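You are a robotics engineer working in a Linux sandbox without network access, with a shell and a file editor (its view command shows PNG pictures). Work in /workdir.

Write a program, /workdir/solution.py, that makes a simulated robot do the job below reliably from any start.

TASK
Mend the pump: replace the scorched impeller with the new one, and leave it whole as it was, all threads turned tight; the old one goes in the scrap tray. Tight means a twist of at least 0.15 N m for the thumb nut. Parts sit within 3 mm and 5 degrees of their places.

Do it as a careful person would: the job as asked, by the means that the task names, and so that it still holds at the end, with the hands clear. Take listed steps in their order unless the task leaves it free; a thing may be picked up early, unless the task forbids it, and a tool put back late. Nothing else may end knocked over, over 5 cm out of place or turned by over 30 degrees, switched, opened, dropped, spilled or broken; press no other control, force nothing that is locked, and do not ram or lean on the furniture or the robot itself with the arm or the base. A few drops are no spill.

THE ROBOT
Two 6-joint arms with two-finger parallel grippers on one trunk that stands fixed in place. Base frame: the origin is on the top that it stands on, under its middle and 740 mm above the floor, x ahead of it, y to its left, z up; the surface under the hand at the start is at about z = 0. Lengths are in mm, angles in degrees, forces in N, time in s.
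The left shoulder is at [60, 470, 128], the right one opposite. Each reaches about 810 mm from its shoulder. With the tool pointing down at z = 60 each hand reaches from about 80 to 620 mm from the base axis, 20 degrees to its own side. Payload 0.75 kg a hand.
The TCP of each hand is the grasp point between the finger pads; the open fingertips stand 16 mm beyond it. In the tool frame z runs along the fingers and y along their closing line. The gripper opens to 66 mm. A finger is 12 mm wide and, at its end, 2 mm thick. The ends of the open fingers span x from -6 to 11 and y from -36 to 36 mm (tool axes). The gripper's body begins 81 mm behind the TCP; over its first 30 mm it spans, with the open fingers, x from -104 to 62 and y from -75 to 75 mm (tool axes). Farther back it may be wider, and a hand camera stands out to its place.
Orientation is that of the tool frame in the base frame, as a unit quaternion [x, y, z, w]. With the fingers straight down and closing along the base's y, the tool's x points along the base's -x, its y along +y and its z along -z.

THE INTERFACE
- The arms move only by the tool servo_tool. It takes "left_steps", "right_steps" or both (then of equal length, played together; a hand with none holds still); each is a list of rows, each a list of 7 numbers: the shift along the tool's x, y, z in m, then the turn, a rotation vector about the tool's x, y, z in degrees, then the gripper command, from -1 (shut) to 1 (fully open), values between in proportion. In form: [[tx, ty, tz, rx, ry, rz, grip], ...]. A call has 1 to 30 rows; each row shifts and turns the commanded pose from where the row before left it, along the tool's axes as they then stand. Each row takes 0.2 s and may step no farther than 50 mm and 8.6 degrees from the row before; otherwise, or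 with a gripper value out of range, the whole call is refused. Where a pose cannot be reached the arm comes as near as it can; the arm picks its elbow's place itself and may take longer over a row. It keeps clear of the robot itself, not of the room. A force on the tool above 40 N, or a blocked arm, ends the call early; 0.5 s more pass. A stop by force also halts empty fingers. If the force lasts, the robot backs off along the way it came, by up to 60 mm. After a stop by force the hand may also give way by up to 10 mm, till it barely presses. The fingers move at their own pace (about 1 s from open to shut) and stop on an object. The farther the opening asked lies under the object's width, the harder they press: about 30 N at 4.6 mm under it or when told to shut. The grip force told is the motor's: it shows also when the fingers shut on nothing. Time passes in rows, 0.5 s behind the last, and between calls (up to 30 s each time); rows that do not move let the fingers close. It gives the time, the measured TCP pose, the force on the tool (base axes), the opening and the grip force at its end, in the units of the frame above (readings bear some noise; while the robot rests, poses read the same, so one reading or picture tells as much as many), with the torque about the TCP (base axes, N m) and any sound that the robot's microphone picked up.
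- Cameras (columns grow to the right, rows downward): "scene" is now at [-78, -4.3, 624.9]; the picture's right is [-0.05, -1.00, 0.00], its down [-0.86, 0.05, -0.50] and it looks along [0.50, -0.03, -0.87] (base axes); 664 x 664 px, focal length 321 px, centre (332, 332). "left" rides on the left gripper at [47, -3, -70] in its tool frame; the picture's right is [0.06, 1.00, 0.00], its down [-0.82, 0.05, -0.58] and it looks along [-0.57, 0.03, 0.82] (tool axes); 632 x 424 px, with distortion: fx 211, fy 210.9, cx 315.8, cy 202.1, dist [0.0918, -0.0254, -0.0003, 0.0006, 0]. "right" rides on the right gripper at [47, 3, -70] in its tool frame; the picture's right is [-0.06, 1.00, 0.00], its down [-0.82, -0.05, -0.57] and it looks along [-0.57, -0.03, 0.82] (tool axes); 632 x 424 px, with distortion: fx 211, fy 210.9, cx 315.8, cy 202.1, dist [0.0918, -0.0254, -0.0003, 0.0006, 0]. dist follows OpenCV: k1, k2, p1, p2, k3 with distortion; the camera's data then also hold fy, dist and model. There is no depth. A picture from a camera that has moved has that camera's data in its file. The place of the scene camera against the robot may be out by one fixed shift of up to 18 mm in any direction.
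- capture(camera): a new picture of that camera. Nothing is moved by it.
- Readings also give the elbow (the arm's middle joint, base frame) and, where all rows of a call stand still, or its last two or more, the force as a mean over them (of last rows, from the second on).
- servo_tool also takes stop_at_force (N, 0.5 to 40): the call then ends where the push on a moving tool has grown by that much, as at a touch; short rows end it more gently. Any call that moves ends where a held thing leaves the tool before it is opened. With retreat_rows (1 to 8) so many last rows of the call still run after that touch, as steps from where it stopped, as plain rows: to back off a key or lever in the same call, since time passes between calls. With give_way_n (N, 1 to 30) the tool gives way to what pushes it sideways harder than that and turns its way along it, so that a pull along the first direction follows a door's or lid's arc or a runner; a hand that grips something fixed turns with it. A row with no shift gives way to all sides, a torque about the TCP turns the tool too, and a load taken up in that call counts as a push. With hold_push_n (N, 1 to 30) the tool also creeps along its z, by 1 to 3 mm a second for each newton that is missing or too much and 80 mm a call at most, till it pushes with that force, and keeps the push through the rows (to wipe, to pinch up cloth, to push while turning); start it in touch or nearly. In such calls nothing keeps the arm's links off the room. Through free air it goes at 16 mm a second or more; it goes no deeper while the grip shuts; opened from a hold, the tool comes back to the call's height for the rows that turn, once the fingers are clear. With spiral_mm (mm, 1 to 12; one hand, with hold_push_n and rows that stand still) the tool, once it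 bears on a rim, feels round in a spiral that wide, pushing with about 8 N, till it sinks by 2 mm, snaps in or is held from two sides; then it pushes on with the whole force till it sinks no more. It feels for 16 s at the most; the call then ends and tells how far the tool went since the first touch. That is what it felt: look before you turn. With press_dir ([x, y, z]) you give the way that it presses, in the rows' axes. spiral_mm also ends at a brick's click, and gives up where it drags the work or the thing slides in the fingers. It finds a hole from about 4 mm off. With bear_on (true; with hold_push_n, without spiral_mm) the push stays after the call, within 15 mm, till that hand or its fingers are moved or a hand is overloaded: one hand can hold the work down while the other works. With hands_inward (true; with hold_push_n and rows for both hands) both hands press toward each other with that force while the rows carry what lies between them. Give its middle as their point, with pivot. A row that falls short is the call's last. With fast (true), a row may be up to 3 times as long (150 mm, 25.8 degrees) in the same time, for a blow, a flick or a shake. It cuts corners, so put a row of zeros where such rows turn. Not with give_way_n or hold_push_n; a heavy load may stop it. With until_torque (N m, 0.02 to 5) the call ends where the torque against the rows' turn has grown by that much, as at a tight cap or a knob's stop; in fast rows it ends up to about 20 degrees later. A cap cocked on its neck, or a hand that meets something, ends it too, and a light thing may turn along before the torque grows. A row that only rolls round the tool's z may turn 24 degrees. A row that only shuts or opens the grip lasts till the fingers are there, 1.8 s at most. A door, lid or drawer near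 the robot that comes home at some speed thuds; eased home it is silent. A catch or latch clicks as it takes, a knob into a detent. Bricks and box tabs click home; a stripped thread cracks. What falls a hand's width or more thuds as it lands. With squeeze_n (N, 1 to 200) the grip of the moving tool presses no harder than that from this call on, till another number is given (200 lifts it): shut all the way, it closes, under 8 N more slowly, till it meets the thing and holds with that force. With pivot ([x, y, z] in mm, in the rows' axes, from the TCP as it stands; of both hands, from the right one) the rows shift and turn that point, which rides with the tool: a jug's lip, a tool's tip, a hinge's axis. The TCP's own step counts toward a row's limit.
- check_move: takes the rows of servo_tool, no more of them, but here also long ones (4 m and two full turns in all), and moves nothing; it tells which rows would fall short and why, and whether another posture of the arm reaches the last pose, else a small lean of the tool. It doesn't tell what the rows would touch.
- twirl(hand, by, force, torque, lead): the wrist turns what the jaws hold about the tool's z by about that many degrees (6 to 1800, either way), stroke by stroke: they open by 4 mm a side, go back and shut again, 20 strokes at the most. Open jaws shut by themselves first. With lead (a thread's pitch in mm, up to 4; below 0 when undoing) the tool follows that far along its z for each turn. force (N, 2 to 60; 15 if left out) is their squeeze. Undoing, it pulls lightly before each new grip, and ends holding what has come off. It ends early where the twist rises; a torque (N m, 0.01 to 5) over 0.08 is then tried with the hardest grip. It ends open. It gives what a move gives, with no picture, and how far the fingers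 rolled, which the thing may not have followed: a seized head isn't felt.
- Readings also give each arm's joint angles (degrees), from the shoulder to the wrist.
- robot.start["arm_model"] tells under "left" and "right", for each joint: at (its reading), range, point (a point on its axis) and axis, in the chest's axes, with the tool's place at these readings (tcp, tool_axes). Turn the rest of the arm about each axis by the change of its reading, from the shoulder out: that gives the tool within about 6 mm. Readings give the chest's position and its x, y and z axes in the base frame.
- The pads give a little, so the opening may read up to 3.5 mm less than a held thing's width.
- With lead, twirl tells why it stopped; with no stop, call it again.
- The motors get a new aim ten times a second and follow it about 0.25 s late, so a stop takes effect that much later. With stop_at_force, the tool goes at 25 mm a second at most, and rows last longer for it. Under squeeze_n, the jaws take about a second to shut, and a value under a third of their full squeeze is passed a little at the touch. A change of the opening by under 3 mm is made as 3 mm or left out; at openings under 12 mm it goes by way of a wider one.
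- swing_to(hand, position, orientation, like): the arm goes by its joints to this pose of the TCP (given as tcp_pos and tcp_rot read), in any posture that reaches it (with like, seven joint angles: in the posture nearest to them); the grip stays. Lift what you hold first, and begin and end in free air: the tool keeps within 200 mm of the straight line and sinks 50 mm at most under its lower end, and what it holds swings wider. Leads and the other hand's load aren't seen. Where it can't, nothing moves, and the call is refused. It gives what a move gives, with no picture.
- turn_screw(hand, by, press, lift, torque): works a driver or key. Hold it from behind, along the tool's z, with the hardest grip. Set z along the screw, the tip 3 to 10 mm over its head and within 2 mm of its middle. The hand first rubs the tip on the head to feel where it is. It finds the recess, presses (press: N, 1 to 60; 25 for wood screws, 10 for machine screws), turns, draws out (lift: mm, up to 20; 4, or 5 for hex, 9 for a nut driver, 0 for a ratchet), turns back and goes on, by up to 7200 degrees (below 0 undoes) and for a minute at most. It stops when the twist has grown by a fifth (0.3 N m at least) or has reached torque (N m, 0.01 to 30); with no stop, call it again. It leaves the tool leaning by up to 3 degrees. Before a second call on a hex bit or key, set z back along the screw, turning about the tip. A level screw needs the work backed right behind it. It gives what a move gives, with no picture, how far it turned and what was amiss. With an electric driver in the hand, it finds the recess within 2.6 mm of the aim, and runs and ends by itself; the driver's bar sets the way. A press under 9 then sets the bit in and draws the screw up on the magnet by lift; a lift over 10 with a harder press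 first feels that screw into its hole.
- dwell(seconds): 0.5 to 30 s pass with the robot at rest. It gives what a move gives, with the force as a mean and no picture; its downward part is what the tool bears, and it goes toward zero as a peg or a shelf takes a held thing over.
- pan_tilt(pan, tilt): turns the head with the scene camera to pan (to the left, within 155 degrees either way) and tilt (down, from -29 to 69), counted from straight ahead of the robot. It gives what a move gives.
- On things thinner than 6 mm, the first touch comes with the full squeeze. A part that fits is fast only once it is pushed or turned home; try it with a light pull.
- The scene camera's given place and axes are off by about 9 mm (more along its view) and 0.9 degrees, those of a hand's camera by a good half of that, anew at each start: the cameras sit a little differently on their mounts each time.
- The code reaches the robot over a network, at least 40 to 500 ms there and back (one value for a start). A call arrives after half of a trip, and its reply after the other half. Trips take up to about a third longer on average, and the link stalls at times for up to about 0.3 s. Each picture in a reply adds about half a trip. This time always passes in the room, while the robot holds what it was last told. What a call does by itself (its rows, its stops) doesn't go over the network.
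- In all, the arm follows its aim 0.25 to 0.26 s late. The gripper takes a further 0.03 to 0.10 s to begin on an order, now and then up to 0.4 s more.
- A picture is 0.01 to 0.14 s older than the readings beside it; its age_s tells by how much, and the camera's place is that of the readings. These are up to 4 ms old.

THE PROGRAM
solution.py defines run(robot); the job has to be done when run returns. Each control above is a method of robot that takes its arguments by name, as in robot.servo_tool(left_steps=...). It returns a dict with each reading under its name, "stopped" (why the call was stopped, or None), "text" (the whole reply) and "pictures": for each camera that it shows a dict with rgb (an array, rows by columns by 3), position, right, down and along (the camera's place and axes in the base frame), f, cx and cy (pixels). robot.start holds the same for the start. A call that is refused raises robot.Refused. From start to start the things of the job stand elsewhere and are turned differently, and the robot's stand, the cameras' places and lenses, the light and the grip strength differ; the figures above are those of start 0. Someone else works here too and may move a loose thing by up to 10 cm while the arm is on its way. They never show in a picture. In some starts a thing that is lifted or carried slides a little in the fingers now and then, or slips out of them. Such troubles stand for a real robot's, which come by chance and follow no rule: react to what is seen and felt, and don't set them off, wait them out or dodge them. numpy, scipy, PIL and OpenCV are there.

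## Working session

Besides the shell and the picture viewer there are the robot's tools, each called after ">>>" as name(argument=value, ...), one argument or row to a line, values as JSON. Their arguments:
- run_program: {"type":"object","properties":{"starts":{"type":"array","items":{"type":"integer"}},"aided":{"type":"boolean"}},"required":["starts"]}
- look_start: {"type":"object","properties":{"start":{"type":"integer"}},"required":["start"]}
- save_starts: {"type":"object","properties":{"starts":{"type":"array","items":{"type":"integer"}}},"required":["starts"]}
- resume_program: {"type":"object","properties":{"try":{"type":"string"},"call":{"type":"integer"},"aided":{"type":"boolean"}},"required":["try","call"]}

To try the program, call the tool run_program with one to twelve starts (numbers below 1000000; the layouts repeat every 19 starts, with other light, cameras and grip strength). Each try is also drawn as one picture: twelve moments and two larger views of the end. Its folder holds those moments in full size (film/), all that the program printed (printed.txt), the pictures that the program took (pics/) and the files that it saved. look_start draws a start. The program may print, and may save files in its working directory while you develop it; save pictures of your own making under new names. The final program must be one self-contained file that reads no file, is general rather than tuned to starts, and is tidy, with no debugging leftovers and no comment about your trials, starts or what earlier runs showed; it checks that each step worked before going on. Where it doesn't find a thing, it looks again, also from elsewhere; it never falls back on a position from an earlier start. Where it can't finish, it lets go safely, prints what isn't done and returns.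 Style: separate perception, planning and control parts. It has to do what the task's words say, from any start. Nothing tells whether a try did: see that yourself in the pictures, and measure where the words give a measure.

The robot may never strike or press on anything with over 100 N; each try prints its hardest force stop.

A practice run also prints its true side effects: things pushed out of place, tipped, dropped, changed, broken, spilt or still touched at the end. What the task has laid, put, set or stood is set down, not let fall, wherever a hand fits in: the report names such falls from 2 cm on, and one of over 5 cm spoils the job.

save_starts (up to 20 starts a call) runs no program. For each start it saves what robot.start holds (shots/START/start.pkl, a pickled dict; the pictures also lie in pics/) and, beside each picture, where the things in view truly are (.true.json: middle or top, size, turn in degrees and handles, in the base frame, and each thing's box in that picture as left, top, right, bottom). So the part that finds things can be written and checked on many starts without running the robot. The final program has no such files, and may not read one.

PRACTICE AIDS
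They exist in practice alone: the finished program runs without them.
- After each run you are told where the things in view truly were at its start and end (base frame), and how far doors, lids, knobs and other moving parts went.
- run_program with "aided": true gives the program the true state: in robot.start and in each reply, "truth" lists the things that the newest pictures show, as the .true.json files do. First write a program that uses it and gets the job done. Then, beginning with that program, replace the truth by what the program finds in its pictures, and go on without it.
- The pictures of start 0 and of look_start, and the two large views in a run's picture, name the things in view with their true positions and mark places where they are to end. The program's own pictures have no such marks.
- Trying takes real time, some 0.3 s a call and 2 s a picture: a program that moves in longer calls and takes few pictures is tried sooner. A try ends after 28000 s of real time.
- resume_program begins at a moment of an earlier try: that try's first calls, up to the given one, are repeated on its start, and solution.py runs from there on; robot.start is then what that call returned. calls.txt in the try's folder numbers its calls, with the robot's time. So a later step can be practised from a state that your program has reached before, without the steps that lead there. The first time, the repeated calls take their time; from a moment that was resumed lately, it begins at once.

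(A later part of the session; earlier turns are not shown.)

```bash
cd /workdir; cat src/3_perception.py; cat devrun.py; cat xinj.py; cat cfg_f.py
```

```text
# ====================================================================================== perception

MAT_TINT = np.array([.75, 1, .89])      # the mat's colour in white light
COLOURS = {
    'green': lambda r, g, b: (r < .88 * g) & (b < 1.03 * g) & (g > 20),
    'blue': lambda r, g, b: (b > 1.25 * g) & (b > 1.6 * r) & (b > 30),
    'red': lambda r, g, b: (r > 1.35 * g) & (b > .82 * g) & (r > 30),
    'brown': lambda r, g, b: (r > 1.33 * g) & (r < 2.2 * g) & (b > .55 * g) & (b < .84 * g) & (r > 25),
    'brass': lambda r, g, b: (r > .98 * g) & (r < 1.45 * g) & (b < np.where(g > 200, .72, .57) * g) & (r > 25),
    'white': lambda r, g, b: (abs(b - g) < .12 * g) & (abs(r - g) < .11 * g) & (g > 100),
    'wood': lambda r, g, b: (r > .9 * g) & (r > 1.1 * b) & (r > 50),
}


def balanced(image):
    """The picture without its colour cast, which the mat gives away."""
    pixels = image[::4, ::4].reshape(-1, 3)
    r, g, b = pixels.T
    mat = pixels[(r < .85 * g) & (b < 1.03 * g) & (g > 30)]
    if len(mat) < 200:
        return image
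    return image * (MAT_TINT / np.median(mat / mat[:, 1:2], 0)).astype(np.float32)


class View:
    """A picture with its lens, the camera's pose, and a mask of the pixels to leave out."""

    def __init__(self, picture):
        self.image = balanced(cv2.GaussianBlur(picture['rgb'].astype(np.float32), (0, 0), .6))
        self.focal = np.array([picture['f'], picture.get('fy', picture['f'])])
        self.centre = np.array([picture['cx'], picture['cy']])
        self.dist = np.array(picture.get('dist', np.zeros(5)), float)
        axes = np.column_stack([picture['right'], picture['down'], picture['along']])
        self.pose = make(Rotation.from_matrix(axes).as_matrix(), picture['position'])
        self.hidden = np.zeros(self.image.shape[:2], np.uint8)
        self._edge_maps = None

    @property
    def eye(self):
        return self.pose[:3, 3]

    def depth(self, points):
        return (np.asarray(points) - self.eye) @ self.pose[:3, 2]

    def project(self, points):
        p = apply(inv(self.pose), points)
        x, y = np.clip(p[..., :2].T / np.maximum(p[..., 2], 1), -1.9, 1.9)
        k1, k2, p1, p2, k3 = self.dist
        r2 = x * x + y * y
        s = np.minimum(r2, 3.2)
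        k = 1 + s * (k1 + s * (k2 + s * k3))
        u = x * k + 2 * p1 * x * y + p2 * (r2 + 2 * x * x)
        v = y * k + p1 * (r2 + 2 * y * y) + 2 * p2 * x * y
        return np.stack([u, v], -1) * self.focal + self.centre

    def rays(self, pixels):
        K = np.array([[self.focal[0], 0, self.centre[0]], [0, self.focal[1], self.centre[1]], [0, 0, 1]])
        xy = cv2.undistortPoints(np.asarray(pixels, float).reshape(-1, 1, 2), K, self.dist)[:, 0]
        return unit(np.column_stack([xy, np.ones(len(xy))])) @ self.pose[:3, :3].T

    def on_level(self, pixels, z):
        """Where the pixels' rays meet the level z."""
        rays = self.rays(pixels)
        return self.eye + rays * ((z - self.eye[2]) / np.minimum(rays[:, 2], -.05))[:, None]

    def shows(self, pixels, margin=3):
        size = np.array(self.hidden.shape[::-1])
        inside = ((pixels > margin) & (pixels < size - 1 - margin)).all(1)
        u, v = np.where(inside[:, None], np.rint(pixels), 0).astype(int).T
        return inside & (self.hidden[v, u] == 0)

    def sample(self, pixels):
        u, v = np.moveaxis(np.asarray(pixels, np.float32), -1, 0).copy()
        return cv2.remap(self.image, u, v, cv2.INTER_LINEAR, borderMode=cv2.BORDER_REPLICATE)

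    def mask(self, colour):
        return (COLOURS[colour](*np.moveaxis(self.image, -1, 0)) & (self.hidden == 0)).astype(np.uint8)

    def _hide(self, polygon):
        polygon = [np.rint(polygon).astype(np.int32)]
        cv2.fillPoly(self.hidden, polygon, 1)
        cv2.polylines(self.hidden, polygon, True, 1, 4)

    def hide(self, shape, T):
        for hull in shape.hulls:
            self._hide(cv2.convexHull(self.project(apply(T, hull)).astype(np.float32))[:, 0])

    def hide_fingers(self, tool, gap):
        for corners in finger_shape(gap).hulls:
            p = self.project(apply(tool, corners))
            self._hide([*p[:3], p[2] + 600 * unit(p[3] - p[2]), p[0] + 600 * unit(p[4] - p[0])])

    def edge_maps(self, bins=8):
        """For each direction, how clearly an edge with that normal passes near each pixel."""
        if self._edge_maps is None:
            gx, gy = (cv2.Sobel(self.image, cv2.CV_32F, *d, scale=1 / 8) for d in ((1, 0), (0, 1)))
            xx, yy, xy = (gx * gx).sum(2), (gy * gy).sum(2), (gx * gy).sum(2)
            strength, angle = (xx + yy) / (xx + yy + 100), np.arctan2(2 * xy, xx - yy)
            self._edge_maps = []
            for k in range(bins):
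                m = strength * np.maximum(np.cos(angle - 2 * np.pi * k / bins), 0) ** 2
                m = cv2.dilate(m.astype(np.float32), np.ones((2, 2), np.uint8))
                m = cv2.GaussianBlur(m, (0, 0), 1)
                self._edge_maps.append(m - .7 * cv2.blur(m, (15, 15)))
        return self._edge_maps


class Fit(NamedTuple):
    pose: np.ndarray
    share: float    # of the model's edge points that lie on edges of the picture
    count: int

    def holds(self, share, count=12):
        return self.share >= share and self.count >= count


def best_of(fits):
    return max(fits, key=lambda fit: fit.share * fit.count / (fit.count + 10), default=Fit(None, 0, 0))


def outline(view, shape, T):
    """The shape's edge points that the view shows, with their pixels and their normals there."""
    points, tangents = shape.edges(apply(inv(T), view.eye))
    pixels = view.project(apply(T, points))
    along = view.project(apply(T, points + .1 * tangents)) - pixels
    keep = view.shows(pixels) & (np.hypot(*along.T) > .02) & (view.depth(apply(T, points)) > 10)
    return points[keep], pixels[keep], unit(along[keep])[:, ::-1] * [-1, 1]


def edges_near(view, pixels, normals, reach, count=3, floor=5.):
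    """Offsets and strengths of the sharpest changes of colour along each normal."""
    s = np.arange(-reach - 1, reach + 1.01, .5)
    line = pixels[:, None] + s[None, :, None] * normals[:, None]
    along = (normals[:, ::-1] * [1, -1])[:, None]
    strip = sum(view.sample(line + k * along) for k in (-1, 0, 1)) / 3
    slope = np.linalg.norm(strip[:, 2:] - strip[:, :-2], axis=2)
    before, here, after = slope[:, :-2], slope[:, 1:-1], slope[:, 2:]
    peaks = np.where((here >= before) & (here > after) & (here > floor), here, 0)
    offsets = s[2:-2] + .25 * (before - after) / np.minimum(before - 2 * here + after, -1e-6)
    best = np.argsort(-peaks, 1)[:, :count]
    strengths = np.take_along_axis(peaks, best, 1)
    return np.where(strengths > 0, np.take_along_axis(offsets, best, 1), 1e3), strengths


def fit_edges(sights, T, centre, spread, reaches=(5, 3, 2, 1.5), prior=None):
    """Moves pose T till the edges of each (view, shape) lie on those of the picture.

    spread tells how far off the prior (T if left out) may be: sideways, in height, tilt and yaw.
    reaches tells how many pixels around each edge are searched, round by round.
    """
    prior = T if prior is None else prior
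    side, height, tilt, yaw = spread
    stiffness = 1 / np.r_[side, side, height, np.radians([tilt, tilt, yaw])] ** 2
    for reach in reaches:
        seen = [(view, *outline(view, shape, T)) for view, shape in sights]
        seen = [sight for sight in seen if len(sight[1])]
        if sum(len(sight[1]) for sight in seen) < 8:
            return Fit(T, 0, 0)
        pixels, normals = (np.vstack([sight[k] for sight in seen]) for k in (2, 3))
        offsets, strengths = map(np.vstack, zip(*[edges_near(v, p, n, reach) for v, _, p, n in seen]))

        def across(pose):
            moved = np.vstack([view.project(apply(pose, points)) for view, points, *_ in seen])
            return ((moved - pixels) * normals).sum(1)

        J = np.column_stack([across(nudged(T, d, centre)) / d.sum() for d in np.diag([.05] * 3 + [1e-3] * 3)])
        for width in np.geomspace(reach * .6, max(.45, reach * .15), 6):
            gaps = offsets - across(T)[:, None]
            scores = strengths / (strengths + 15) / (1 + (gaps / width) ** 2) ** 2
            chosen = np.arange(len(gaps)), scores.argmax(1)
            miss, weight = gaps[chosen], scores[chosen] / width ** 2
            back = inv(T) @ prior
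            pull = np.r_[apply(back, centre) - centre, rotvec(back[:3, :3])]
            step = np.linalg.solve(J.T @ (J * weight[:, None]) + np.diag(stiffness),
                                   J.T @ (weight * miss) + stiffness * pull)
            T = nudged(T, step, centre)
    hits = abs(miss) < .8
    return Fit(T, float(hits.mean()), int(hits.sum()))


def slide(view, shape, poses, centre, radius, keep=4):
    """Slides each pose's outline over the picture by up to radius pixels; gives the best poses."""
    maps = [np.pad(m, radius) for m in view.edge_maps()]
    size, found = 2 * radius + 1, []
    for T in poses:
        _, pixels, normals = outline(view, shape, T)
        if len(pixels) < 8:
            continue
        bins = np.rint(np.arctan2(normals[:, 1], normals[:, 0]) / np.pi * len(maps)).astype(int) % len(maps)
        score = sum(maps[k][v:v + size, u:u + size] for (u, v), k in zip(np.rint(pixels).astype(int), bins))
        dv, du = np.unravel_index(score.argmax(), score.shape)
        middle = apply(T, centre)
        ray = view.rays(view.project(middle) + [du - radius, dv - radius])[0]
        moved = view.eye + ray * view.depth(middle) / view.depth(view.eye + ray)
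        found.append((score.max() / (len(pixels) + 10), shifted(T, moved - middle)))
    return [T for _, T in sorted(found, key=lambda item: -item[0])[:keep]]


def along_sight(view, T, centre, distances):
    ray = unit(apply(T, centre) - view.eye)
    return [shifted(T, ray * d) for d in distances]


def colour_places(view, part, least=.2):
    """Poses for the part, upright on the mat, wherever a patch of its colour has a likely size."""
    mask = cv2.morphologyEx(view.mask(part.colour), cv2.MORPH_CLOSE, np.ones((3, 3), np.uint8))
    places = []
    for contour in cv2.findContours(mask, cv2.RETR_EXTERNAL, cv2.CHAIN_APPROX_NONE)[0]:
        if len(contour) < 8:
            continue
        rim = view.on_level(contour[:, 0], MAT_Z + part.middle)[:, :2].astype(np.float32)
        middle, (length, width), yaw = cv2.minAreaRect(rim)
        if length < width:
            length, width, yaw = width, length, yaw + 90
        if least < cv2.contourArea(rim) / part.area < 3 and length < 4 * min(width, part.radius):
            places.append(at(*middle, MAT_Z, yaw))
    return places


def find_mat(view):
    """The pose and the half sizes of the green mat; its x axis points away from the robot."""
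    contours = cv2.findContours(view.mask('green'), cv2.RETR_EXTERNAL, cv2.CHAIN_APPROX_NONE)[0]
    if not contours:
        return None
    rim = view.on_level(max(contours, key=cv2.contourArea)[:, 0], MAT_Z)
    middle, size, yaw = cv2.minAreaRect(rim[:, :2].astype(np.float32))
    quarters = round(yaw / 90)
    half = np.roll(size, quarters) / 2
    return (at(*middle, MAT_Z, yaw - 90 * quarters), half) if half.min() > 100 else None


def find_pump(view, shape, is_on_mat):
    """The whole pump in a picture from afar, found by its white housing."""
    fits = []
    for place in colour_places(view, HOUSING):
        top = view.on_level(view.project(apply(place, HOUSING.centre)), HOUSING_SEAT[2, 3] + HOUSING.middle)[0]
        if is_on_mat(top):
            turns = [at(*top[:2], 0, yaw) for yaw in range(0, 360, 10)]
            fits += [fit_edges([(view, shape)], T, MOTOR_CENTRE, (10, 10, 1, 10), (3, 2, 1.5))
                     for T in slide(view, shape, turns, MOTOR_CENTRE, 12, keep=6)]
    return best_of(fits)


def find_pump_near(view, shape, pose):
    """The pump, whole or not, in a picture from afar, up to two hands' widths from a pose."""
    turns = [pose @ at(x, y, 0, yaw) for x in (-60, 60) for y in (-60, 60) for yaw in range(-48, 49, 8)]
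    return best_of(fit_edges([(view, shape)], T, MOTOR_CENTRE, (10, 10, 1, 10), (3, 2, 1.5))
                   for T in slide(view, shape, [pose, *turns], MOTOR_CENTRE, 40, keep=10))


def track_pump(view, shape, pose, leeway=0):
    """The pump near a known pose. With leeway, it is searched for that many pixels around."""
    if not leeway:
        return fit_edges([(view, shape)], pose, MOTOR_CENTRE, (3, 3, .8, 1.5), (6, 4, 2, 1.5))
    turns = [T @ at(yaw=yaw) for T in along_sight(view, pose, MOTOR_CENTRE, range(-24, 25, 8))
             for yaw in (-9, -4.5, 0, 4.5, 9)]
    return best_of(fit_edges([(view, shape)], T, MOTOR_CENTRE, (30, 30, 10, 20), (6, 4, 2, 1.5))
                   for T in slide(view, shape, turns, MOTOR_CENTRE, leeway))


def track_part(view, part, pose, spread, leeway=0):
    """A part near a known pose. With leeway, it is also searched for that many pixels around."""
    seeds = [pose]
    if leeway:
        seeds += slide(view, part.shape, along_sight(view, pose, part.centre, (-6, 0, 6)), part.centre, leeway, 2)
    return best_of(fit_edges([(view, part.shape)], T, part.centre, spread) for T in seeds)


def levelled(view, part, fit):
    """The fit made upright, unless the part clearly leans."""
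    if fit.count and tilt_of(fit.pose) < part.plumb:
        return track_part(view, part, part.stood(fit.pose), (5, 5, .3, 5))
    return fit


def fallen_poses(view, part, place):
    """The ways in which the part may lie on the mat after a fall, in the line of sight to the place."""
    pixel, poses = view.project(apply(place, part.centre)), []
    for (tilt, spin), yaw in itertools.product(part.falls, range(0, 360, 15)):
        T = part.laid(at(yaw=yaw) @ pitched(tilt) @ at(yaw=spin))
        middle = apply(T, part.centre)
        poses.append(shifted(T, view.on_level(pixel, middle[2])[0] - middle))
    return poses


def find_part(view, part, place):
    """A part near a place, however it lies. It is taken to stand upright unless another pose fits clearly better."""
    def best_fit(poses, tilt, keep):
        return best_of(fit_edges([(view, part.shape)], T, part.centre, (10, 10, tilt, 15), (6, 5, 4, 3, 2, 1.5))
                       for T in slide(view, part.shape, poses, part.centre, 30, keep))

    places = along_sight(view, place, part.centre, (-6, 2, 10))
    best = best_fit([T @ at(yaw=yaw) for T in places for yaw in range(0, part.symmetry, 6)], 1, 6)
    if best.count and not best.holds(.82):
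        turns = [at(yaw=yaw_of(inv(place) @ best.pose) + yaw) for yaw in (-12, -6, 0, 6, 12)]
        leans = np.vstack([circle(np.radians(angle), n) for angle, n in ((3, 4), (8, 6), (16, 8), (28, 10))])
        leaning = best_fit([nudged(T @ turn, np.r_[0, 0, 0, lean], part.centre)
                            for T in places[:2] for turn in turns for lean in leans], 12, 6)
        if leaning.count and leaning.count > best.count * (1 + tilt_of(leaning.pose) / 100):
            best = leaning
    if not best.holds(.92):
        fallen = best_fit(fallen_poses(view, part, place), 8, 16)
        if fallen.count * fallen.share > 1.15 * best.count * best.share:
            best = fallen
    return levelled(view, part, best)


def colour_share(view, part, pose):
    """How much of the part's outline, as far as it is in sight, is filled with its colour."""
    inside = np.zeros_like(view.hidden)
    for hull in part.shape.hulls:
        cv2.fillConvexPoly(inside, cv2.convexHull(np.rint(view.project(apply(pose, hull))).astype(np.int32)), 1)
    inside &= view.hidden == 0
    return (inside & view.mask(part.colour)).sum() / max(inside.sum(), 1)


def clutter(view):
    """Points of the mat's level where the picture shows wood: pegs, rails and the bench."""
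    return view.on_level(np.argwhere(view.mask('wood'))[:, ::-1], MAT_Z)[:, :2]


def find_fingers(sights):
    """Where the fingers truly are, in the frame of the tool as read; sights are (view, gap)."""
    sights = [(view, finger_shape(gap)) for view, gap in sights]
    (view, shape), tips, told = sights[-1], np.array([0, 0, 10.]), np.eye(4)
    seeds = slide(view, shape, along_sight(view, told, tips, range(-16, 21, 2)), tips, 35)
    return best_of(fit_edges(sights, T, view.eye, (6, 6, .4, .4), (4, 3, 2), told) for T in seeds)




# ---------------------------------------------------------------- dev harness
import pickle, glob, sys, time, traceback
np.set_printoptions(precision=2, suppress=True, linewidth=200)
LOG, CALLS = [], []
TRACE = open('trace.txt', 'w')
class Rec:
    def __init__(s, robot): s._r = robot; s.n = 0; s.t = 0; s.start = robot.start; s.Refused = robot.Refused; s.truth = None
    def __getattr__(s, name):
        if name.startswith('_'): raise AttributeError(name)
        def f(**k):
            r = getattr(s._r, name)(**k); s.n += 1; s.t = r.get('t', s.t)
            CALLS.append((s.n, name, k, {a: b for a, b in r.items() if a not in ('pictures', 'truth')}))
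            if name == 'capture':
                p = dict(r['pictures'][k['camera']]); p['rgb'] = cv2.imencode('.png', p['rgb'])[1]
                LOG.append(dict(n=s.n, cam=k['camera'], pic=p, truth=r.get('truth'), fits=[], where=where()))
                s.truth = r.get('truth')
            extra = [l for l in r['text'].split('\n') if l and not l.startswith(('left', 'right', 'chest', 'head', 't:'))]
            if name == 'servo_tool' and (extra or r['stopped']): say('REPLY', r['stopped'], extra)
            return r
        return f
ROBOT = None
def where():
    return '>'.join(f.name for f in traceback.extract_stack() if f.filename == where.__code__.co_filename and f.name not in ('where', 'f', 'run', 'attempt', 'w', '<lambda>', 'look', 'devmain'))
def say(*a): print(f'[{ROBOT.n} t{ROBOT.t:.0f} p{len(LOG) - 1}]', *a, file=TRACE, flush=True)
def six(T): return np.r_[T[:3, 3], np.degrees(rotvec(T[:3, :3]))]
def spy(owner, name, before=None, after=None):
    g = owner[name] if isinstance(owner, dict) else getattr(owner, name)
    static = not isinstance(owner, dict) and isinstance(owner.__dict__.get(name), staticmethod)
    def w(*a, **k):
        b = before(*a, **k) if before else None
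        r = g(*a, **k)
        if after: after(r, b, *a, **k)
        return r
    if isinstance(owner, dict): owner[name] = w
    else: setattr(owner, name, staticmethod(w) if static else w)
def logfit(kind, view, fit, name, ref=None, shape=None):
    if LOG and fit.pose is not None:
        LOG[-1]['fits'].append(dict(kind=kind, name=name, cam=view.pose.copy(), pose=fit.pose, ref=ref, share=fit.share, count=fit.count, pix=outline(view, shape, fit.pose)[1].astype(np.float32)))
    say('   ', kind, name, round(fit.share, 2), fit.count, '' if fit.pose is None else offset(ref, fit.pose) if ref is not None else six(fit.pose))
G = globals()
spy(G, 'track_pump', after=lambda r, b, v, s, p, leeway=0: logfit('pump', v, r, leeway, p, s))
spy(G, 'track_part', after=lambda r, b, v, part, p, *a, **k: logfit('track', v, r, part.name, p, part.shape))
spy(G, 'find_part', after=lambda r, b, v, part, p: logfit('find', v, r, part.name, None, part.shape))
spy(G, 'find_pump', after=lambda r, b, v, s, *a: logfit('findpump', v, r, '', None, s))
spy(G, 'colour_share', after=lambda r, b, *a: say('    colour', round(r, 2)))
spy(G, 'find_fingers', after=lambda r, b, *a: say('fingers', round(r.share, 2), six(r.pose)))
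spy(G, 'plan_parking', after=lambda r, b, *a: say('parking', None if r is None else r[:3, 3]))
def hs(h): return f'{h.side[0]} tip {apply(h.pose, [0, 0, TIP])} F{h.force} gap {h.gap}'
def lookafter(v, b, h, **k): LOG[-1].update(pose=h.pose, mount=h.mount, gap=h.gap, hold=h.hold if h.load else None, q=h.q)
spy(Hand, 'look', after=lookafter)
spy(Hand, 'settle', before=lambda h, *a, **k: ROBOT.n, after=lambda r, b, h, T, *a, **k: say('  settle', ROBOT.n - b, offset(T, h.pose), h.force))
spy(Hand, 'follow', after=lambda r, b, h, P, *a, **k: say('  follow', len(P), hs(h), 'err', offset(P[-1], h.pose)[:3], 'j', np.degrees(h.q).round()))
spy(Hand, 'push', after=lambda r, b, h, d, t=(0, 0, 0): say("  push", np.array(d), np.array(t), hs(h)))
spy(Hand, 'roll', after=lambda r, b, h, s, **k: say('  roll', len(s), s[-1], r, 'twist', h.twist, hs(h)))
spy(Repair, 'watch_nut', after=lambda r, b, *a: say('  nut height', round(r, 2)))
def load_err(s, h):
    T = [t for t in ROBOT.truth or [] if 'centre' in t]; m = [t for t in T if t['name'] == 'pump motor']; c = [t for t in T if h.load.part.name in t['name']]
    if not m or not c: return ''
    est = apply(inv(s.world.pump) @ h.load_pose, [-6.2, 0, 28.1] if h.load.part is HOUSING else [0, 0, h.load.part.height / 2])
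    true = [apply(inv(at(*m[0]['centre'][:2], 0, m[0]['yaw'] + 90)), t['centre']) + [.7, 0, 0] for t in c]
    return 'err ' + str(min((est - t for t in true), key=np.linalg.norm).round(1))
spy(Bench, 'see_pump', after=lambda r, b, s, h, *a, **k: h.load and say('  load', (inv(s.world.pump) @ h.load_pose)[:3, 3], 'tilt', round(tilt_of(h.load_pose), 1), load_err(s, h)))
for n in ('engage', 'search', 'pick_up', 'park', 'set_down', 'insert', 'press_home', 'holds_fast', 'close_in', 'draw_off', 'recover', 'leave_on_pump', 'rest'):
    spy(Repair if n in Repair.__dict__ else Bench, n, before=lambda *a, n=n, **k: say(n.upper()))
_print = print
def print(*a, **k):
    _print(*a, **k)
    if 'file' not in k: say('PRINT', *a); _print(f'   (call {ROBOT.n}, pic {len(LOG) - 1})')
CONST = {k: v for k, v in G.items() if isinstance(v, Part)}
def freeze(v, memo):
    if isinstance(v, Rec): return ('@robot',)
    if isinstance(v, Part): return ('@const', [k for k in CONST if CONST[k] is v][0])
    if isinstance(v, list): return [freeze(x, memo) for x in v]
    if type(v).__name__ in ('Repair', 'World', 'Thing', 'Hand', 'Arm'):
        if id(v) in memo: return ('@ref', id(v))
        memo.add(id(v)); return ('@obj', type(v).__name__, id(v), {k: freeze(x, memo) for k, x in v.__dict__.items()})
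    return v
def thaw(v, memo):
    if isinstance(v, list): return [thaw(x, memo) for x in v]
    if isinstance(v, tuple) and v and isinstance(v[0], str):
        if v[0] == '@robot': return ROBOT
        if v[0] == '@const': return CONST[v[1]]
        if v[0] == '@ref': return memo[v[1]]
        if v[0] == '@obj':
            o = memo[v[2]] = object.__new__(G[v[1]]); o.__dict__.update({k: thaw(x, memo) for k, x in v[3].items()}); return o
    return v
def truth_line():
    return '; '.join(f"{t['name'][-9:]} {t['centre']} y{t['yaw']} t{t['tilt']}" for t in ROBOT.truth or [] if 'centre' in t and t['name'] not in ('pump leaflet', 'pump job board'))
def run(robot):
    global ROBOT
    ROBOT = Rec(robot); first = 0; t0 = time.time()
    if RESUME:
        first = RESUME[1]; ROBOT.n, state = pickle.load(open(glob.glob(f'/workdir/runs/{RESUME[0]}*/cp{first}.pkl')[0], 'rb')); repair = thaw(state, {})
    else: repair = Repair(ROBOT)
    try:
        for i, step in enumerate(repair.steps()[:LAST]):
            if i < first: continue
            pickle.dump((ROBOT.n, freeze(repair, set())), open(f'cp{i}.pkl', 'wb'))
            say('=====', i, step[0], truth_line()); _print(i, step[0], 'call', ROBOT.n, end=' | ')
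            repair.attempt(*step[1:], tries=TRIES)
        pickle.dump((ROBOT.n, freeze(repair, set())), open(f'cp{i + 1}.pkl', 'wb'))
        print('DONE', ROBOT.t, round(time.time() - t0))
    except Trouble as e:
        print('GIVING UP', e); say(traceback.format_exc())
    finally:
        pickle.dump(LOG, open('log.pkl', 'wb')); pickle.dump(CALLS, open('calls.pkl', 'wb'))
    if LEAVE: repair.leave()
# ---- fault injection: each process takes the next job of the list
import os
def take_ticket():
    for i in range(100):
        try: os.close(os.open(f'/workdir/inj/{i}', os.O_CREAT | os.O_EXCL)); return i
        except FileExistsError: pass
STEP = [0]
_attempt = Repair.attempt
def attempt(self, step, *a, **k):
    STEP[0] = [i for i, s in enumerate(self.steps()) if s[1] == step and (len(s) < 3 or s[2] is a[0])][0]
    if FAULT[0] is None: FAULT[0] = list(FAULTS[take_ticket() % len(FAULTS)]); _print('FAULT', FAULT[0])
    for f in list(FAULT[0]):
        if f[0] == 'belief' and f[1] == STEP[0]:
            FAULT[0].remove(f); w = self.world; say('INJECT', f)
            if f[2] == 'pump': w.pump = shifted(w.pump, [*f[3], 0])
            else: t = w.nuts[int(f[2])] if f[2] in '012' else getattr(w, f[2]); t.pose = shifted(t.pose, [*f[3], 0])
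    return _attempt(self, step, *a, **k)
Repair.attempt = attempt
FAULT = [None]
_travel = Bench.travel
def travel(self, hand, goal, *ignored):
    for f in FAULT[0] or []:
        if f[0] == 'drop' and f[1] == STEP[0] and hand.load:
            FAULT[0].remove(f); way = plan_way(hand, goal, self.world.blocks(hand.load, *ignored))
            hand.follow(way[:max(1, int(len(way) * f[2]))]); say('INJECT', f, hand.load_pose[:3, 3])
            load, hand.load = hand.load, None; hand.grip(load.part.gap + 5); hand.load = load; hand.grip(0)
    return _travel(self, hand, goal, *ignored)
Bench.travel = travel
FAULTS = [[('drop', 1, .6)], [('drop', 4, .7)], [('drop', 5, .5)], [('drop', 6, .5)], [('drop', 7, .5)], [('drop', 8, .6)], [('drop', 10, .8)],
          [('belief', 5, 'tray', (60, -70)), ('belief', 6, 'new', (70, 60))], [('belief', 7, 'housing', (-60, 70)), ('belief', 8, '0', (-20, 90))],
          [('belief', 2, 'pump', (50, -70))], [], []]
```

```bash
cd /workdir; ls runs | tail -30; cat tr.sh; cat runs/026_start64/printed.txt; ./tr.sh 026_start64 303 400 190 | grep -v "^\S* \S* \S*     " | head -150
```

```text
022_start34
022_start35
022_start36
022_start37
023_start39
023_start40
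023_start41
023_start43
023_start44
023_start45
023_start46
023_start49
023_start50
023_start51
023_start53
023_start54
024_start53
025_start46
026_start55
026_start56
026_start57
026_start58
026_start59
026_start60
026_start61
026_start62
026_start63
026_start64
026_start65
026_start66
#!/bin/bash
# tr.sh RUN from to : trace lines by call number
awk -v a=$2 -v b=$3 '{n=substr($1,2)+0; if(n>=a&&n<=b) print}' /workdir/runs/$1/trace.txt | cut -c1-${4:-170}
0 find the pump call 0 | FAULT []
1 take off nut 1 call 11 | 2 take off nut 2 call 79 | 3 take off nut 3 call 143 | 4 take off the housing call 206 | 5 put the scorched impeller in the tray call 249 | 6 fit the new impeller call 303 | the new impeller does not snap on; trying again
   (call 448, pic 93)
the new impeller does not snap on; trying again
   (call 572, pic 110)
the new impeller does not snap on; trying again
   (call 714, pic 121)
the new impeller is not seen in the fingers; trying again
   (call 717, pic 122)
the new impeller is not seen in the fingers; trying again
   (call 720, pic 123)
GIVING UP the new impeller is not seen in the fingers
   (call 723, pic 124)
[303 t561 p77] ===== 6 fit the new impeller p housing [368.0, 181.0, 39.0] y-58.0 t0;  impeller [240.0, 134.0, 20.0] y-135.0 t0; thumb nut [424.0, 53.0, 18.0] y130.0 t0; thumb nut [256.0, 21
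[303 t561 p77] PICK_UP
[303 t561 p77] ENGAGE
[303 t561 p77] REST
[304 t566 p77]   follow 13 r tip [ 267.2  -390.9   231.36] F[ 0.9  0.1 -2.3] gap 52.0 err [-2.92 -1.11  1.36] j [ 22. -27. 112.  -0.  92.  16.]
[305 t567 p77]   roll 1 (0, 52) True twist 0.0 l tip [268.56 391.64 236.27] F[-0.4  0.2 -1.1] gap 52.0
[306 t572 p77]   follow 17 l tip [233.58 131.23  58.86] F[-1.5  3.9 -1.1] gap 52.0 err [-0.67  1.77 -1.14] j [ 62.  10. 108.   2.  60. 137.]
[307 t572 p78] ENGAGE
[307 t572 p78] REST
[309 t583 p78]   follow 43 l tip [235.16 133.02  61.19] F[ 0.4 -0.8  1.6] gap 52.0 err [-0.47  0.75 -0.03] j [  61.   10.  108.    3.   61. -162.]
[310 t583 p79] CLOSE_IN
[311 t586 p79]   follow 7 l tip [236.46 130.44  34.46] F[ 0.9 -2.4  2. ] gap 52.0 err [ 0.91 -1.02  0.42] j [  61.   13.  109.    3.   57. -162.]
[312 t587 p79]   settle 1 [-0.39  0.67  0.12  0.83  0.28 -0.16] [-0.1  0.3  0.3]
[314 t590 p80]   follow 6 l tip [236.34 131.72  12.08] F[-0.5 -0.4  5. ] gap 52.0 err [ 0.65 -0.05 -0.25] j [  61.   15.  111.    3.   52. -162.]
[316 t592 p80]   settle 2 [ 0.16 -0.34 -0.06 -0.08 -0.1  -0.01] [-0.5  0.4  0.8]
[319 t595 p81]   roll 1 (0, 0) True twist 0.03 l tip [235.85 131.51  12.56] F[ 0.4 -0.2  0.8] gap 42.8
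[320 t597 p81]   follow 5 l tip [235.63 131.6   42.37] F[-0.9  0.7 -2.3] gap 42.8 err [-0.24  0.07 -0.19] j [  61.   11.  109.    3.   58. -162.]
[321 t597 p82] INSERT
[322 t601 p82]   follow 15 l tip [274.31  15.62 124.86] F[ 0.1 -2.2  1.4] gap 42.8 err [ 0.45 -1.   -1.56] j [  64.   29.   65.    2.   84. -115.]
[323 t601 p83]   load [  1.81   1.73 122.98] tilt 1.0 err [ 0.   0.6 -0.5]
[326 t605 p83]   settle 3 [-0.44 -0.29 -0.52  0.27 -0.2   0.04] [ 0.1  0.2 -1.1]
[327 t605 p84]   load [  0.24  -0.25 123.53] tilt 0.3 err [-0.5 -0.3  0. ]
[328 t607 p84]   follow 6 l tip [273.96  16.43 111.9 ] F[ 0.9 -0.7  1.2] gap 42.8 err [ 0.37 -0.05 -1.08] j [  64.   29.   67.    3.   81. -115.]
[329 t607 p85]   load [ -0.01  -0.37 111.01] tilt 0.3 err [ 0.2  0.6 -0.5]
[330 t608 p85]   push [ 0.01  0.18 -3.  ] [-0. -0. -0.] l tip [273.18  16.78 108.23] F[ 1.1 -1.6  1.8] gap 42.8
[331 t608 p86]   load [ -0.3    0.23 107.95] tilt 0.4 err [-0.   0.2  0.4]
[332 t610 p86]   push [ 0.15 -0.12 -3.  ] [-0. -0. -0.] l tip [273.41  16.28 105.99] F[ 0.7 -2.3  1.6] gap 42.8
[333 t610 p87]   load [ -0.09   0.14 104.63] tilt 0.2 err [0.2 0.1 0.1]
[334 t611 p87]   push [ 0.04 -0.07 -3.  ] [-0. -0. -0.] l tip [273.79  15.79 102.46] F[ 0.6 -0.4  1.4] gap 42.8
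[335 t611 p88]   load [  0.22  -0.43 102.19] tilt 0.2 err [-0.4  0.6 -0.3]
[336 t612 p88]   push [-0.11  0.21 -3.  ] [-0. -0. -0.] l tip [273.59  17.05  99.15] F[ 0.9 -1.4  1.6] gap 42.8
[337 t612 p89]   load [-0.12  0.13 99.08] tilt 0.3 err [ 0.2  0.1 -0.4]
[338 t614 p89]   push [ 0.06 -0.06 -3.  ] [-0. -0. -0.] l tip [273.22  16.79  97.22] F[ 1.7 -0.9  1.2] gap 42.8
[339 t614 p90]   load [-0.16  0.3  95.92] tilt 0.3 err [0.2 0.3 0.4]
[340 t615 p90]   push [ 0.  0. -3.] [-0. -0. -0.] l tip [273.61  16.54  93.37] F[ 1.  -0.3  2.2] gap 42.8
[341 t615 p91]   load [ 0.05 -0.15 93.46] tilt 0.5 err [-0.6 -0.2 -0. ]
[342 t616 p91]   push [ 0.  0. -3.] [-0. -0. -0.] l tip [273.7   16.53  90.63] F[ 0.6 -0.8  5.7] gap 42.8
[343 t616 p92]   load [-0.11  0.09 90.26] tilt 0.4 err [-0.7  0.1 -0.2]
[344 t618 p92]   push [ 0.  0. -3.] [-0. -0. -0.] l tip [273.66  16.33  90.83] F[-0.8  1.6 11. ] gap 42.8
[345 t618 p93]   load [ 0.01 -0.16 90.26] tilt 0.3 err [-0.6 -0.2 -0.2]
[345 t618 p93] PRESS_HOME
[346 t619 p93]   push [ 0.   0.  -2.5] [0 0 0] l tip [273.72  16.34  90.78] F[-0.3  2.  14.2] gap 42.8
[347 t620 p93]   push [ 0.   0.  -1.5] [0 0 0] l tip [273.73  16.29  90.78] F[-0.4  2.9 16.8] gap 42.8
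[348 t621 p93]   push [ 0.   0.  -1.5] [0 0 0] l tip [273.76  16.26  90.76] F[-1.   3.  16.3] gap 42.8
[349 t622 p93]   push [ 0.   0.  -1.5] [0 0 0] l tip [273.76  16.31  90.79] F[-1.9  4.1 17.9] gap 42.8
[349 t622 p93] HOLDS_FAST
[351 t624 p93]   push [0.  0.  1.5] [0 0 0] l tip [273.57  16.3   91.17] F[ 0.2 -0.1  1.4] gap 42.8
[352 t625 p93]   push [0.  0.  1.5] [0 0 0] l tip [273.07  16.64  91.57] F[ 0.2  1.  -2.7] gap 42.8
[353 t626 p93]   push [0.  0.  1.5] [0 0 0] l tip [273.07  16.63  92.07] F[ 0.3 -0.9 -2.8] gap 42.8
[354 t626 p93]   push [0.  0.  1.5] [0 0 0] l tip [273.23  16.67  93.97] F[-0.3  1.8 -1.8] gap 42.8
[355 t628 p93]   push [0.  0.  1.5] [0 0 0] l tip [273.14  16.57  94.78] F[-0.8  1.6 -2.5] gap 42.8
[356 t628 p93]   push [ 0.   0.  -2.5] [0 0 0] l tip [273.24  16.47  94.97] F[-0.2  0.9 -1.5] gap 42.8
[357 t629 p93]   push [ 0.   0.  -2.5] [0 0 0] l tip [273.44  16.14  95.07] F[0.1 0.5 1. ] gap 42.8
[358 t630 p93]   push [ 0.   0.  -2.5] [0 0 0] l tip [273.53  16.15  94.97] F[-1.3  2.2  2.6] gap 42.8
[359 t631 p93]   push [ 0.   0.  -2.5] [0 0 0] l tip [273.59  16.    92.77] F[-0.3  0.3  1.2] gap 42.8
[360 t632 p93]   push [ 0.   0.  -2.5] [0 0 0] l tip [273.38  15.93  91.56] F[-1.1  1.   1.9] gap 42.8
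[361 t633 p93]   push [ 0.   0.  -2.5] [0 0 0] l tip [273.32  16.09  91.08] F[-1.2  2.6 11.1] gap 42.8
[362 t634 p93]   push [ 0.   0.  -2.5] [0 0 0] l tip [273.33  16.17  91.08] F[-0.5  2.2 11.9] gap 42.8
[363 t635 p93]   push [ 0.   0.  -2.5] [0 0 0] l tip [273.38  16.18  90.97] F[-2.8  3.6 14.4] gap 42.8
[364 t636 p93]   push [ 0.    0.18 -2.5 ] [0 0 0] l tip [273.41  16.11  90.97] F[-2.4  5.6 16.2] gap 42.8
[365 t637 p93]   push [ 0.    0.78 -1.5 ] [0 0 0] l tip [273.44  16.17  90.96] F[-1.7  4.6 16.9] gap 42.8
[366 t638 p93]   push [ 0.    0.48 -1.5 ] [0 0 0] l tip [273.46  16.21  90.98] F[-2.1  2.  16.8] gap 42.8
[367 t639 p93]   push [ 0.   0.  -1.5] [0 0 0] l tip [273.46  16.19  90.98] F[-2.4  2.9 16.9] gap 42.8
[368 t640 p93]   push [ 0.   0.  -1.5] [0 0 0] l tip [273.57  16.14  90.88] F[-3.8  6.  19.3] gap 42.8
[369 t641 p93]   push [-0.24  0.9  -1.5 ] [0 0 0] l tip [273.6   16.1   90.88] F[-4.   4.9 19.3] gap 42.8
[370 t642 p93]   push [-0.3   0.57 -1.5 ] [0 0 0] l tip [273.55  16.1   90.8 ] F[-1.8  2.9 19.5] gap 42.8
[371 t643 p93]   push [ 0.   0.  -1.5] [0 0 0] l tip [274.13  16.21  90.3 ] F[-1.9  2.9 20. ] gap 42.8
[372 t644 p93]   push [ 0.   0.  -1.5] [0 0 0] l tip [274.14  16.16  90.31] F[-2.2  3.9 23. ] gap 42.8
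[372 t644 p93] HOLDS_FAST
[374 t645 p93]   push [0.  0.  1.5] [0 0 0] l tip [273.67  16.22  91.59] F[-0.4  0.3  3.2] gap 42.8
[375 t646 p93]   push [0.  0.  1.5] [0 0 0] l tip [273.46  16.23  92.41] F[ 0.  -0.3 -2.4] gap 42.8
[376 t647 p93]   push [0.  0.  1.5] [0 0 0] l tip [273.37  16.24  92.69] F[ 0.2 -3.3 -3.2] gap 42.8
[377 t648 p93]   push [0.  0.  1.5] [0 0 0] l tip [273.63  16.38  93.89] F[ 0.1 -1.6 -3.2] gap 42.8
[378 t649 p93]   push [0.  0.  1.5] [0 0 0] l tip [273.53  16.29  95.6 ] F[-0.3 -0.9 -3.2] gap 42.8
[379 t650 p93]   push [ 0.   0.  -2.5] [0 0 0] l tip [273.52  16.3   95.9 ] F[-0.2 -0.8 -0.8] gap 42.8
[380 t651 p93]   push [ 0.   0.  -2.5] [0 0 0] l tip [273.72  16.1   95.88] F[0.3 0.  0.5] gap 42.8
[381 t652 p93]   push [ 0.   0.  -2.5] [0 0 0] l tip [273.74  16.05  94.7 ] F[ 0.2 -0.2  2.4] gap 42.8
[382 t653 p93]   push [ 0.   0.  -2.5] [0 0 0] l tip [273.77  16.12  93.3 ] F[-0.6  0.6  3.1] gap 42.8
[383 t654 p93]   push [ 0.   0.  -2.5] [0 0 0] l tip [273.77  15.96  91.89] F[-0.2  1.3  5.1] gap 42.8
[384 t655 p93]   push [ 0.   0.  -2.5] [0 0 0] l tip [273.8   16.18  91.19] F[-1.6  2.3 11.9] gap 42.8
[385 t656 p93]   push [ 0.   0.  -2.5] [0 0 0] l tip [273.82  16.14  91.21] F[-1.   3.1 12.5] gap 42.8
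[386 t657 p93]   push [ 0.    0.03 -2.5 ] [0 0 0] l tip [273.86  16.19  91.11] F[-2.7  4.7 14.5] gap 43.0
[387 t658 p93]   push [ 0.    0.51 -2.5 ] [0 0 0] l tip [273.85  16.27  91.1 ] F[-1.   4.6 15.6] gap 43.0
[388 t658 p93]   push [ 0.    0.48 -2.5 ] [0 0 0] l tip [273.92  16.24  91.11] F[-2.1  3.8 18.1] gap 43.0
[389 t660 p93]   push [ 0.    0.24 -2.5 ] [0 0 0] l tip [273.94  16.19  91.2 ] F[-3.   5.2 19.8] gap 43.0
[390 t660 p93]   push [ 0.    0.66 -2.5 ] [0 0 0] l tip [273.98  16.29  91.33] F[-2.7  3.7 22.2] gap 43.0
[391 t661 p93]   push [ 0.    0.21 -1.5 ] [0 0 0] l tip [273.98  16.28  91.34] F[-2.7  4.5 22.9] gap 43.0
[392 t662 p93]   push [ 0.    0.45 -1.5 ] [0 0 0] l tip [274.    16.25  91.44] F[-3.6  5.1 24.9] gap 43.0
[393 t663 p93]   push [-0.18  0.63 -1.5 ] [0 0 0] l tip [273.93  16.11  91.61] F[-2.4  4.4 25.5] gap 43.0
[393 t663 p93] HOLDS_FAST
[395 t665 p93]   push [0.  0.  1.5] [0 0 0] l tip [273.49  16.19  92.33] F[ 0.6 -2.1  1.1] gap 43.0
[396 t666 p93]   push [0.  0.  1.5] [0 0 0] l tip [273.38  16.21  92.63] F[ 0.5 -2.9 -1.9] gap 43.0
[397 t667 p93]   push [0.  0.  1.5] [0 0 0] l tip [273.57  16.09  94.04] F[-0.4 -1.6 -4.1] gap 43.0
[398 t668 p93]   push [0.  0.  1.5] [0 0 0] l tip [273.54  16.11  94.44] F[ 0.3 -1.7 -3.7] gap 43.0
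[399 t669 p93]   push [0.  0.  1.5] [0 0 0] l tip [273.44  16.21  95.83] F[-0.2 -0.9 -2.5] gap 43.0
[400 t670 p93]   push [ 0.   0.  -2.5] [0 0 0] l tip [273.53  16.14  96.04] F[-0.3 -1.1 -1. ] gap 43.0
```

```bash
cd /workdir; for r in runs/02[0-6]_*; do n=$(basename $r); echo "$n: $(grep -i 'snap' $r/trace.txt | grep REPLY | cut -c1-90 | tr '\n' ' ')"; done; cat ins.sh
```

```text
020_start0: 
020_start2: 
021_start0: [382 t572 p107] REPLY None ['heard: snap'] 
021_start1: 
021_start18: 
021_start2: [336 t520 p92] REPLY None ['heard: snap'] 
021_start4: 
021_start9: 
022_start20: 
022_start22: [346 t556 p107] REPLY None ['heard: snap'] 
022_start23: [456 t664 p121] REPLY None ['heard: snap'] 
022_start27: 
022_start28: [440 t753 p110] REPLY None ['heard: snap'] 
022_start29: [405 t570 p142] REPLY None ['heard: snap'] 
022_start32: 
022_start33: [356 t662 p97] REPLY None ['heard: snap'] 
022_start34: 
022_start35: 
022_start36: [414 t766 p138] REPLY None ['heard: snap'] 
022_start37: [401 t626 p108] REPLY None ['heard: snap'] 
023_start39: 
023_start40: [350 t611 p99] REPLY None ['heard: snap'] [430 t690 p126] REPLY None ['heard: snap'] 
023_start41: [349 t616 p100] REPLY None ['heard: snap'] 
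023_start43: 
023_start44: [360 t640 p103] REPLY None ['heard: snap'] 
023_start45: [404 t639 p108] REPLY None ['heard: snap'] 
023_start46: [380 t650 p108] REPLY None ['heard: snap'] 
023_start49: [383 t650 p103] REPLY None ['heard: snap'] 
023_start50: 
023_start51: [417 t636 p113] REPLY None ['heard: snap'] 
023_start53: [389 t637 p114] REPLY None ['heard: snap'] 
023_start54: 
024_start53: 
025_start46: 
026_start55: [397 t612 p101] REPLY None ['heard: snap'] 
026_start56: 
026_start57: [408 t657 p103] REPLY None ['heard: snap'] 
026_start58: 
026_start59: [434 t646 p104] REPLY None ['heard: snap'] 
026_start60: [388 t627 p98] REPLY None ['heard: snap'] 
026_start61: [402 t645 p107] REPLY None ['heard: snap'] 
026_start62: [414 t736 p96] REPLY None ['heard: snap'] 
026_start63: [386 t644 p99] REPLY None ['heard: snap'] 
026_start64: 
026_start65: [387 t618 p102] REPLY None ['heard: snap'] 
026_start66: [388 t667 p100] REPLY None ['heard: snap'] 
#!/bin/bash
# compact view of insert steps: ins.sh RUN stepindex
awk -v s=$2 '/=====/{on=($5==s)} on' runs/$1/trace.txt | awk '/INSERT/{p=1} p' | grep -E 'INSERT|load|push|PRINT|REPLY' | sed -E 's/ +/ /g; s/tip \[[^]]*\]//; s/gap.*//' | awk '/load/{printf "%s ", $0; next} {sub(/^\[[^]]*\]/,""); print}' | cut -c1-200
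```

```bash
cd /workdir; grep -n "def insert" -A45 src_023/6_job.py; grep -n "def fit_new_impeller" -A22 src_023/6_job.py
```

```text
314:    def insert(self, hand, seat, depth, force):
315-        """Lowers the load till it snaps in, or bears with this force at most depth over its seat.
316-
317-        The pictures guide it all the way.
318-        """
319-        part, goal = hand.load.part, self.world.pump @ seat
320-
321-        def over(height):
322-            return raised(goal, height) @ inv(hand.hold)
323-
324-        self.travel(hand, over(part.entry + 22))
325-        self.see_pump(hand, leeway=40)
326-        hand.settle(over(part.entry + 20), FINE, tries=5)
327-        self.see_pump(hand)
328-        hand.move(over(part.entry + 9), step=2)
329-        friction, stalls = [hand.force[2]], 0
330-        for _ in range(80):
331-            self.see_pump(hand)
332-            miss = offset(goal, hand.load_pose)
333-            if miss[2] > part.entry + 2:
334-                friction.append(hand.force[2])
335-            push, home = hand.force - [0, 0, np.median(friction)], miss[2] < depth
336-            if home and (push[2] > force or 'snap' in hand.heard):
337-                return
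338-            stalls += not home and push[2] > TOUCH
339-            if stalls > 24:
340-                break
341-            hand.push(*plan_push(part, miss, push, home))
342-        raise Mishap(f'the {part.name} sticks {miss[2]:.1f} mm over its seat')
343-
344-    def draw_off(self, hand, thing, limit):
345-        """Pulls the gripped thing up, with limit N at most, till it is clear of the studs.
346-
347-        If it holds fast it is let go on its seat. Gives whether it came off.
348-        """
349-        start, seat = hand.pose, thing.seat
350-        for _ in range(40):
351-            way = offset(start, hand.pose)
352-            if -hand.force[2] > (limit if way[2] < 4 else SNAG):
353-                break
354-            if way[2] > 4 and not hand.load:
355-                self.carry(hand, thing, start)
356-            if seat[2, 3] + way[2] > STUD_TOP + 5:
357-                self.see_load(hand)
358-                return True
359-            hand.push([*(.3 * beyond(hand.force[:2], 3) - .4 * way[:2]), 4 if hand.load else 2.5])
592:    def fit_new_impeller(self):
593-        world, new = self.world, self.world.new
594-        if new.seat is not None:
595-            self.take_from_pump(self.worker, new, 32)
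596-        hand = self.fetch(new, self.hands_for(world.pump @ IMPELLER_SEAT))
597-        place = plan_put(hand, world, turns_of(world.pump @ IMPELLER_SEAT, 90), [])
598-        if place is None:
599-            raise Trouble('the shaft is out of reach')
600-        seat = inv(world.pump) @ place
601-        self.insert(hand, seat, depth=4, force=30)
602-        self.leave_on_pump(hand, seat)
603-
604-    def inspect(self):
605-        """Tries every nut once more, and sees to it that the scorched impeller still lies in the tray."""
606-        hand = self.worker
607-        for nut, seat in zip(self.world.nuts, NUT_SEATS):
608-            self.reach_nut(hand, nut, self.nut_grip(hand, seat, 1))
609-            self.shut_on(hand, nut)
610-            tight = self.tighten(hand, TIGHT + .03)
611-            hand.release(NUT.opening)
612-            hand.move(raised(hand.pose, hover_lift(NUT)), step=5)
613-            if not tight:
614-                self.fit_nut(nut, seat)
```

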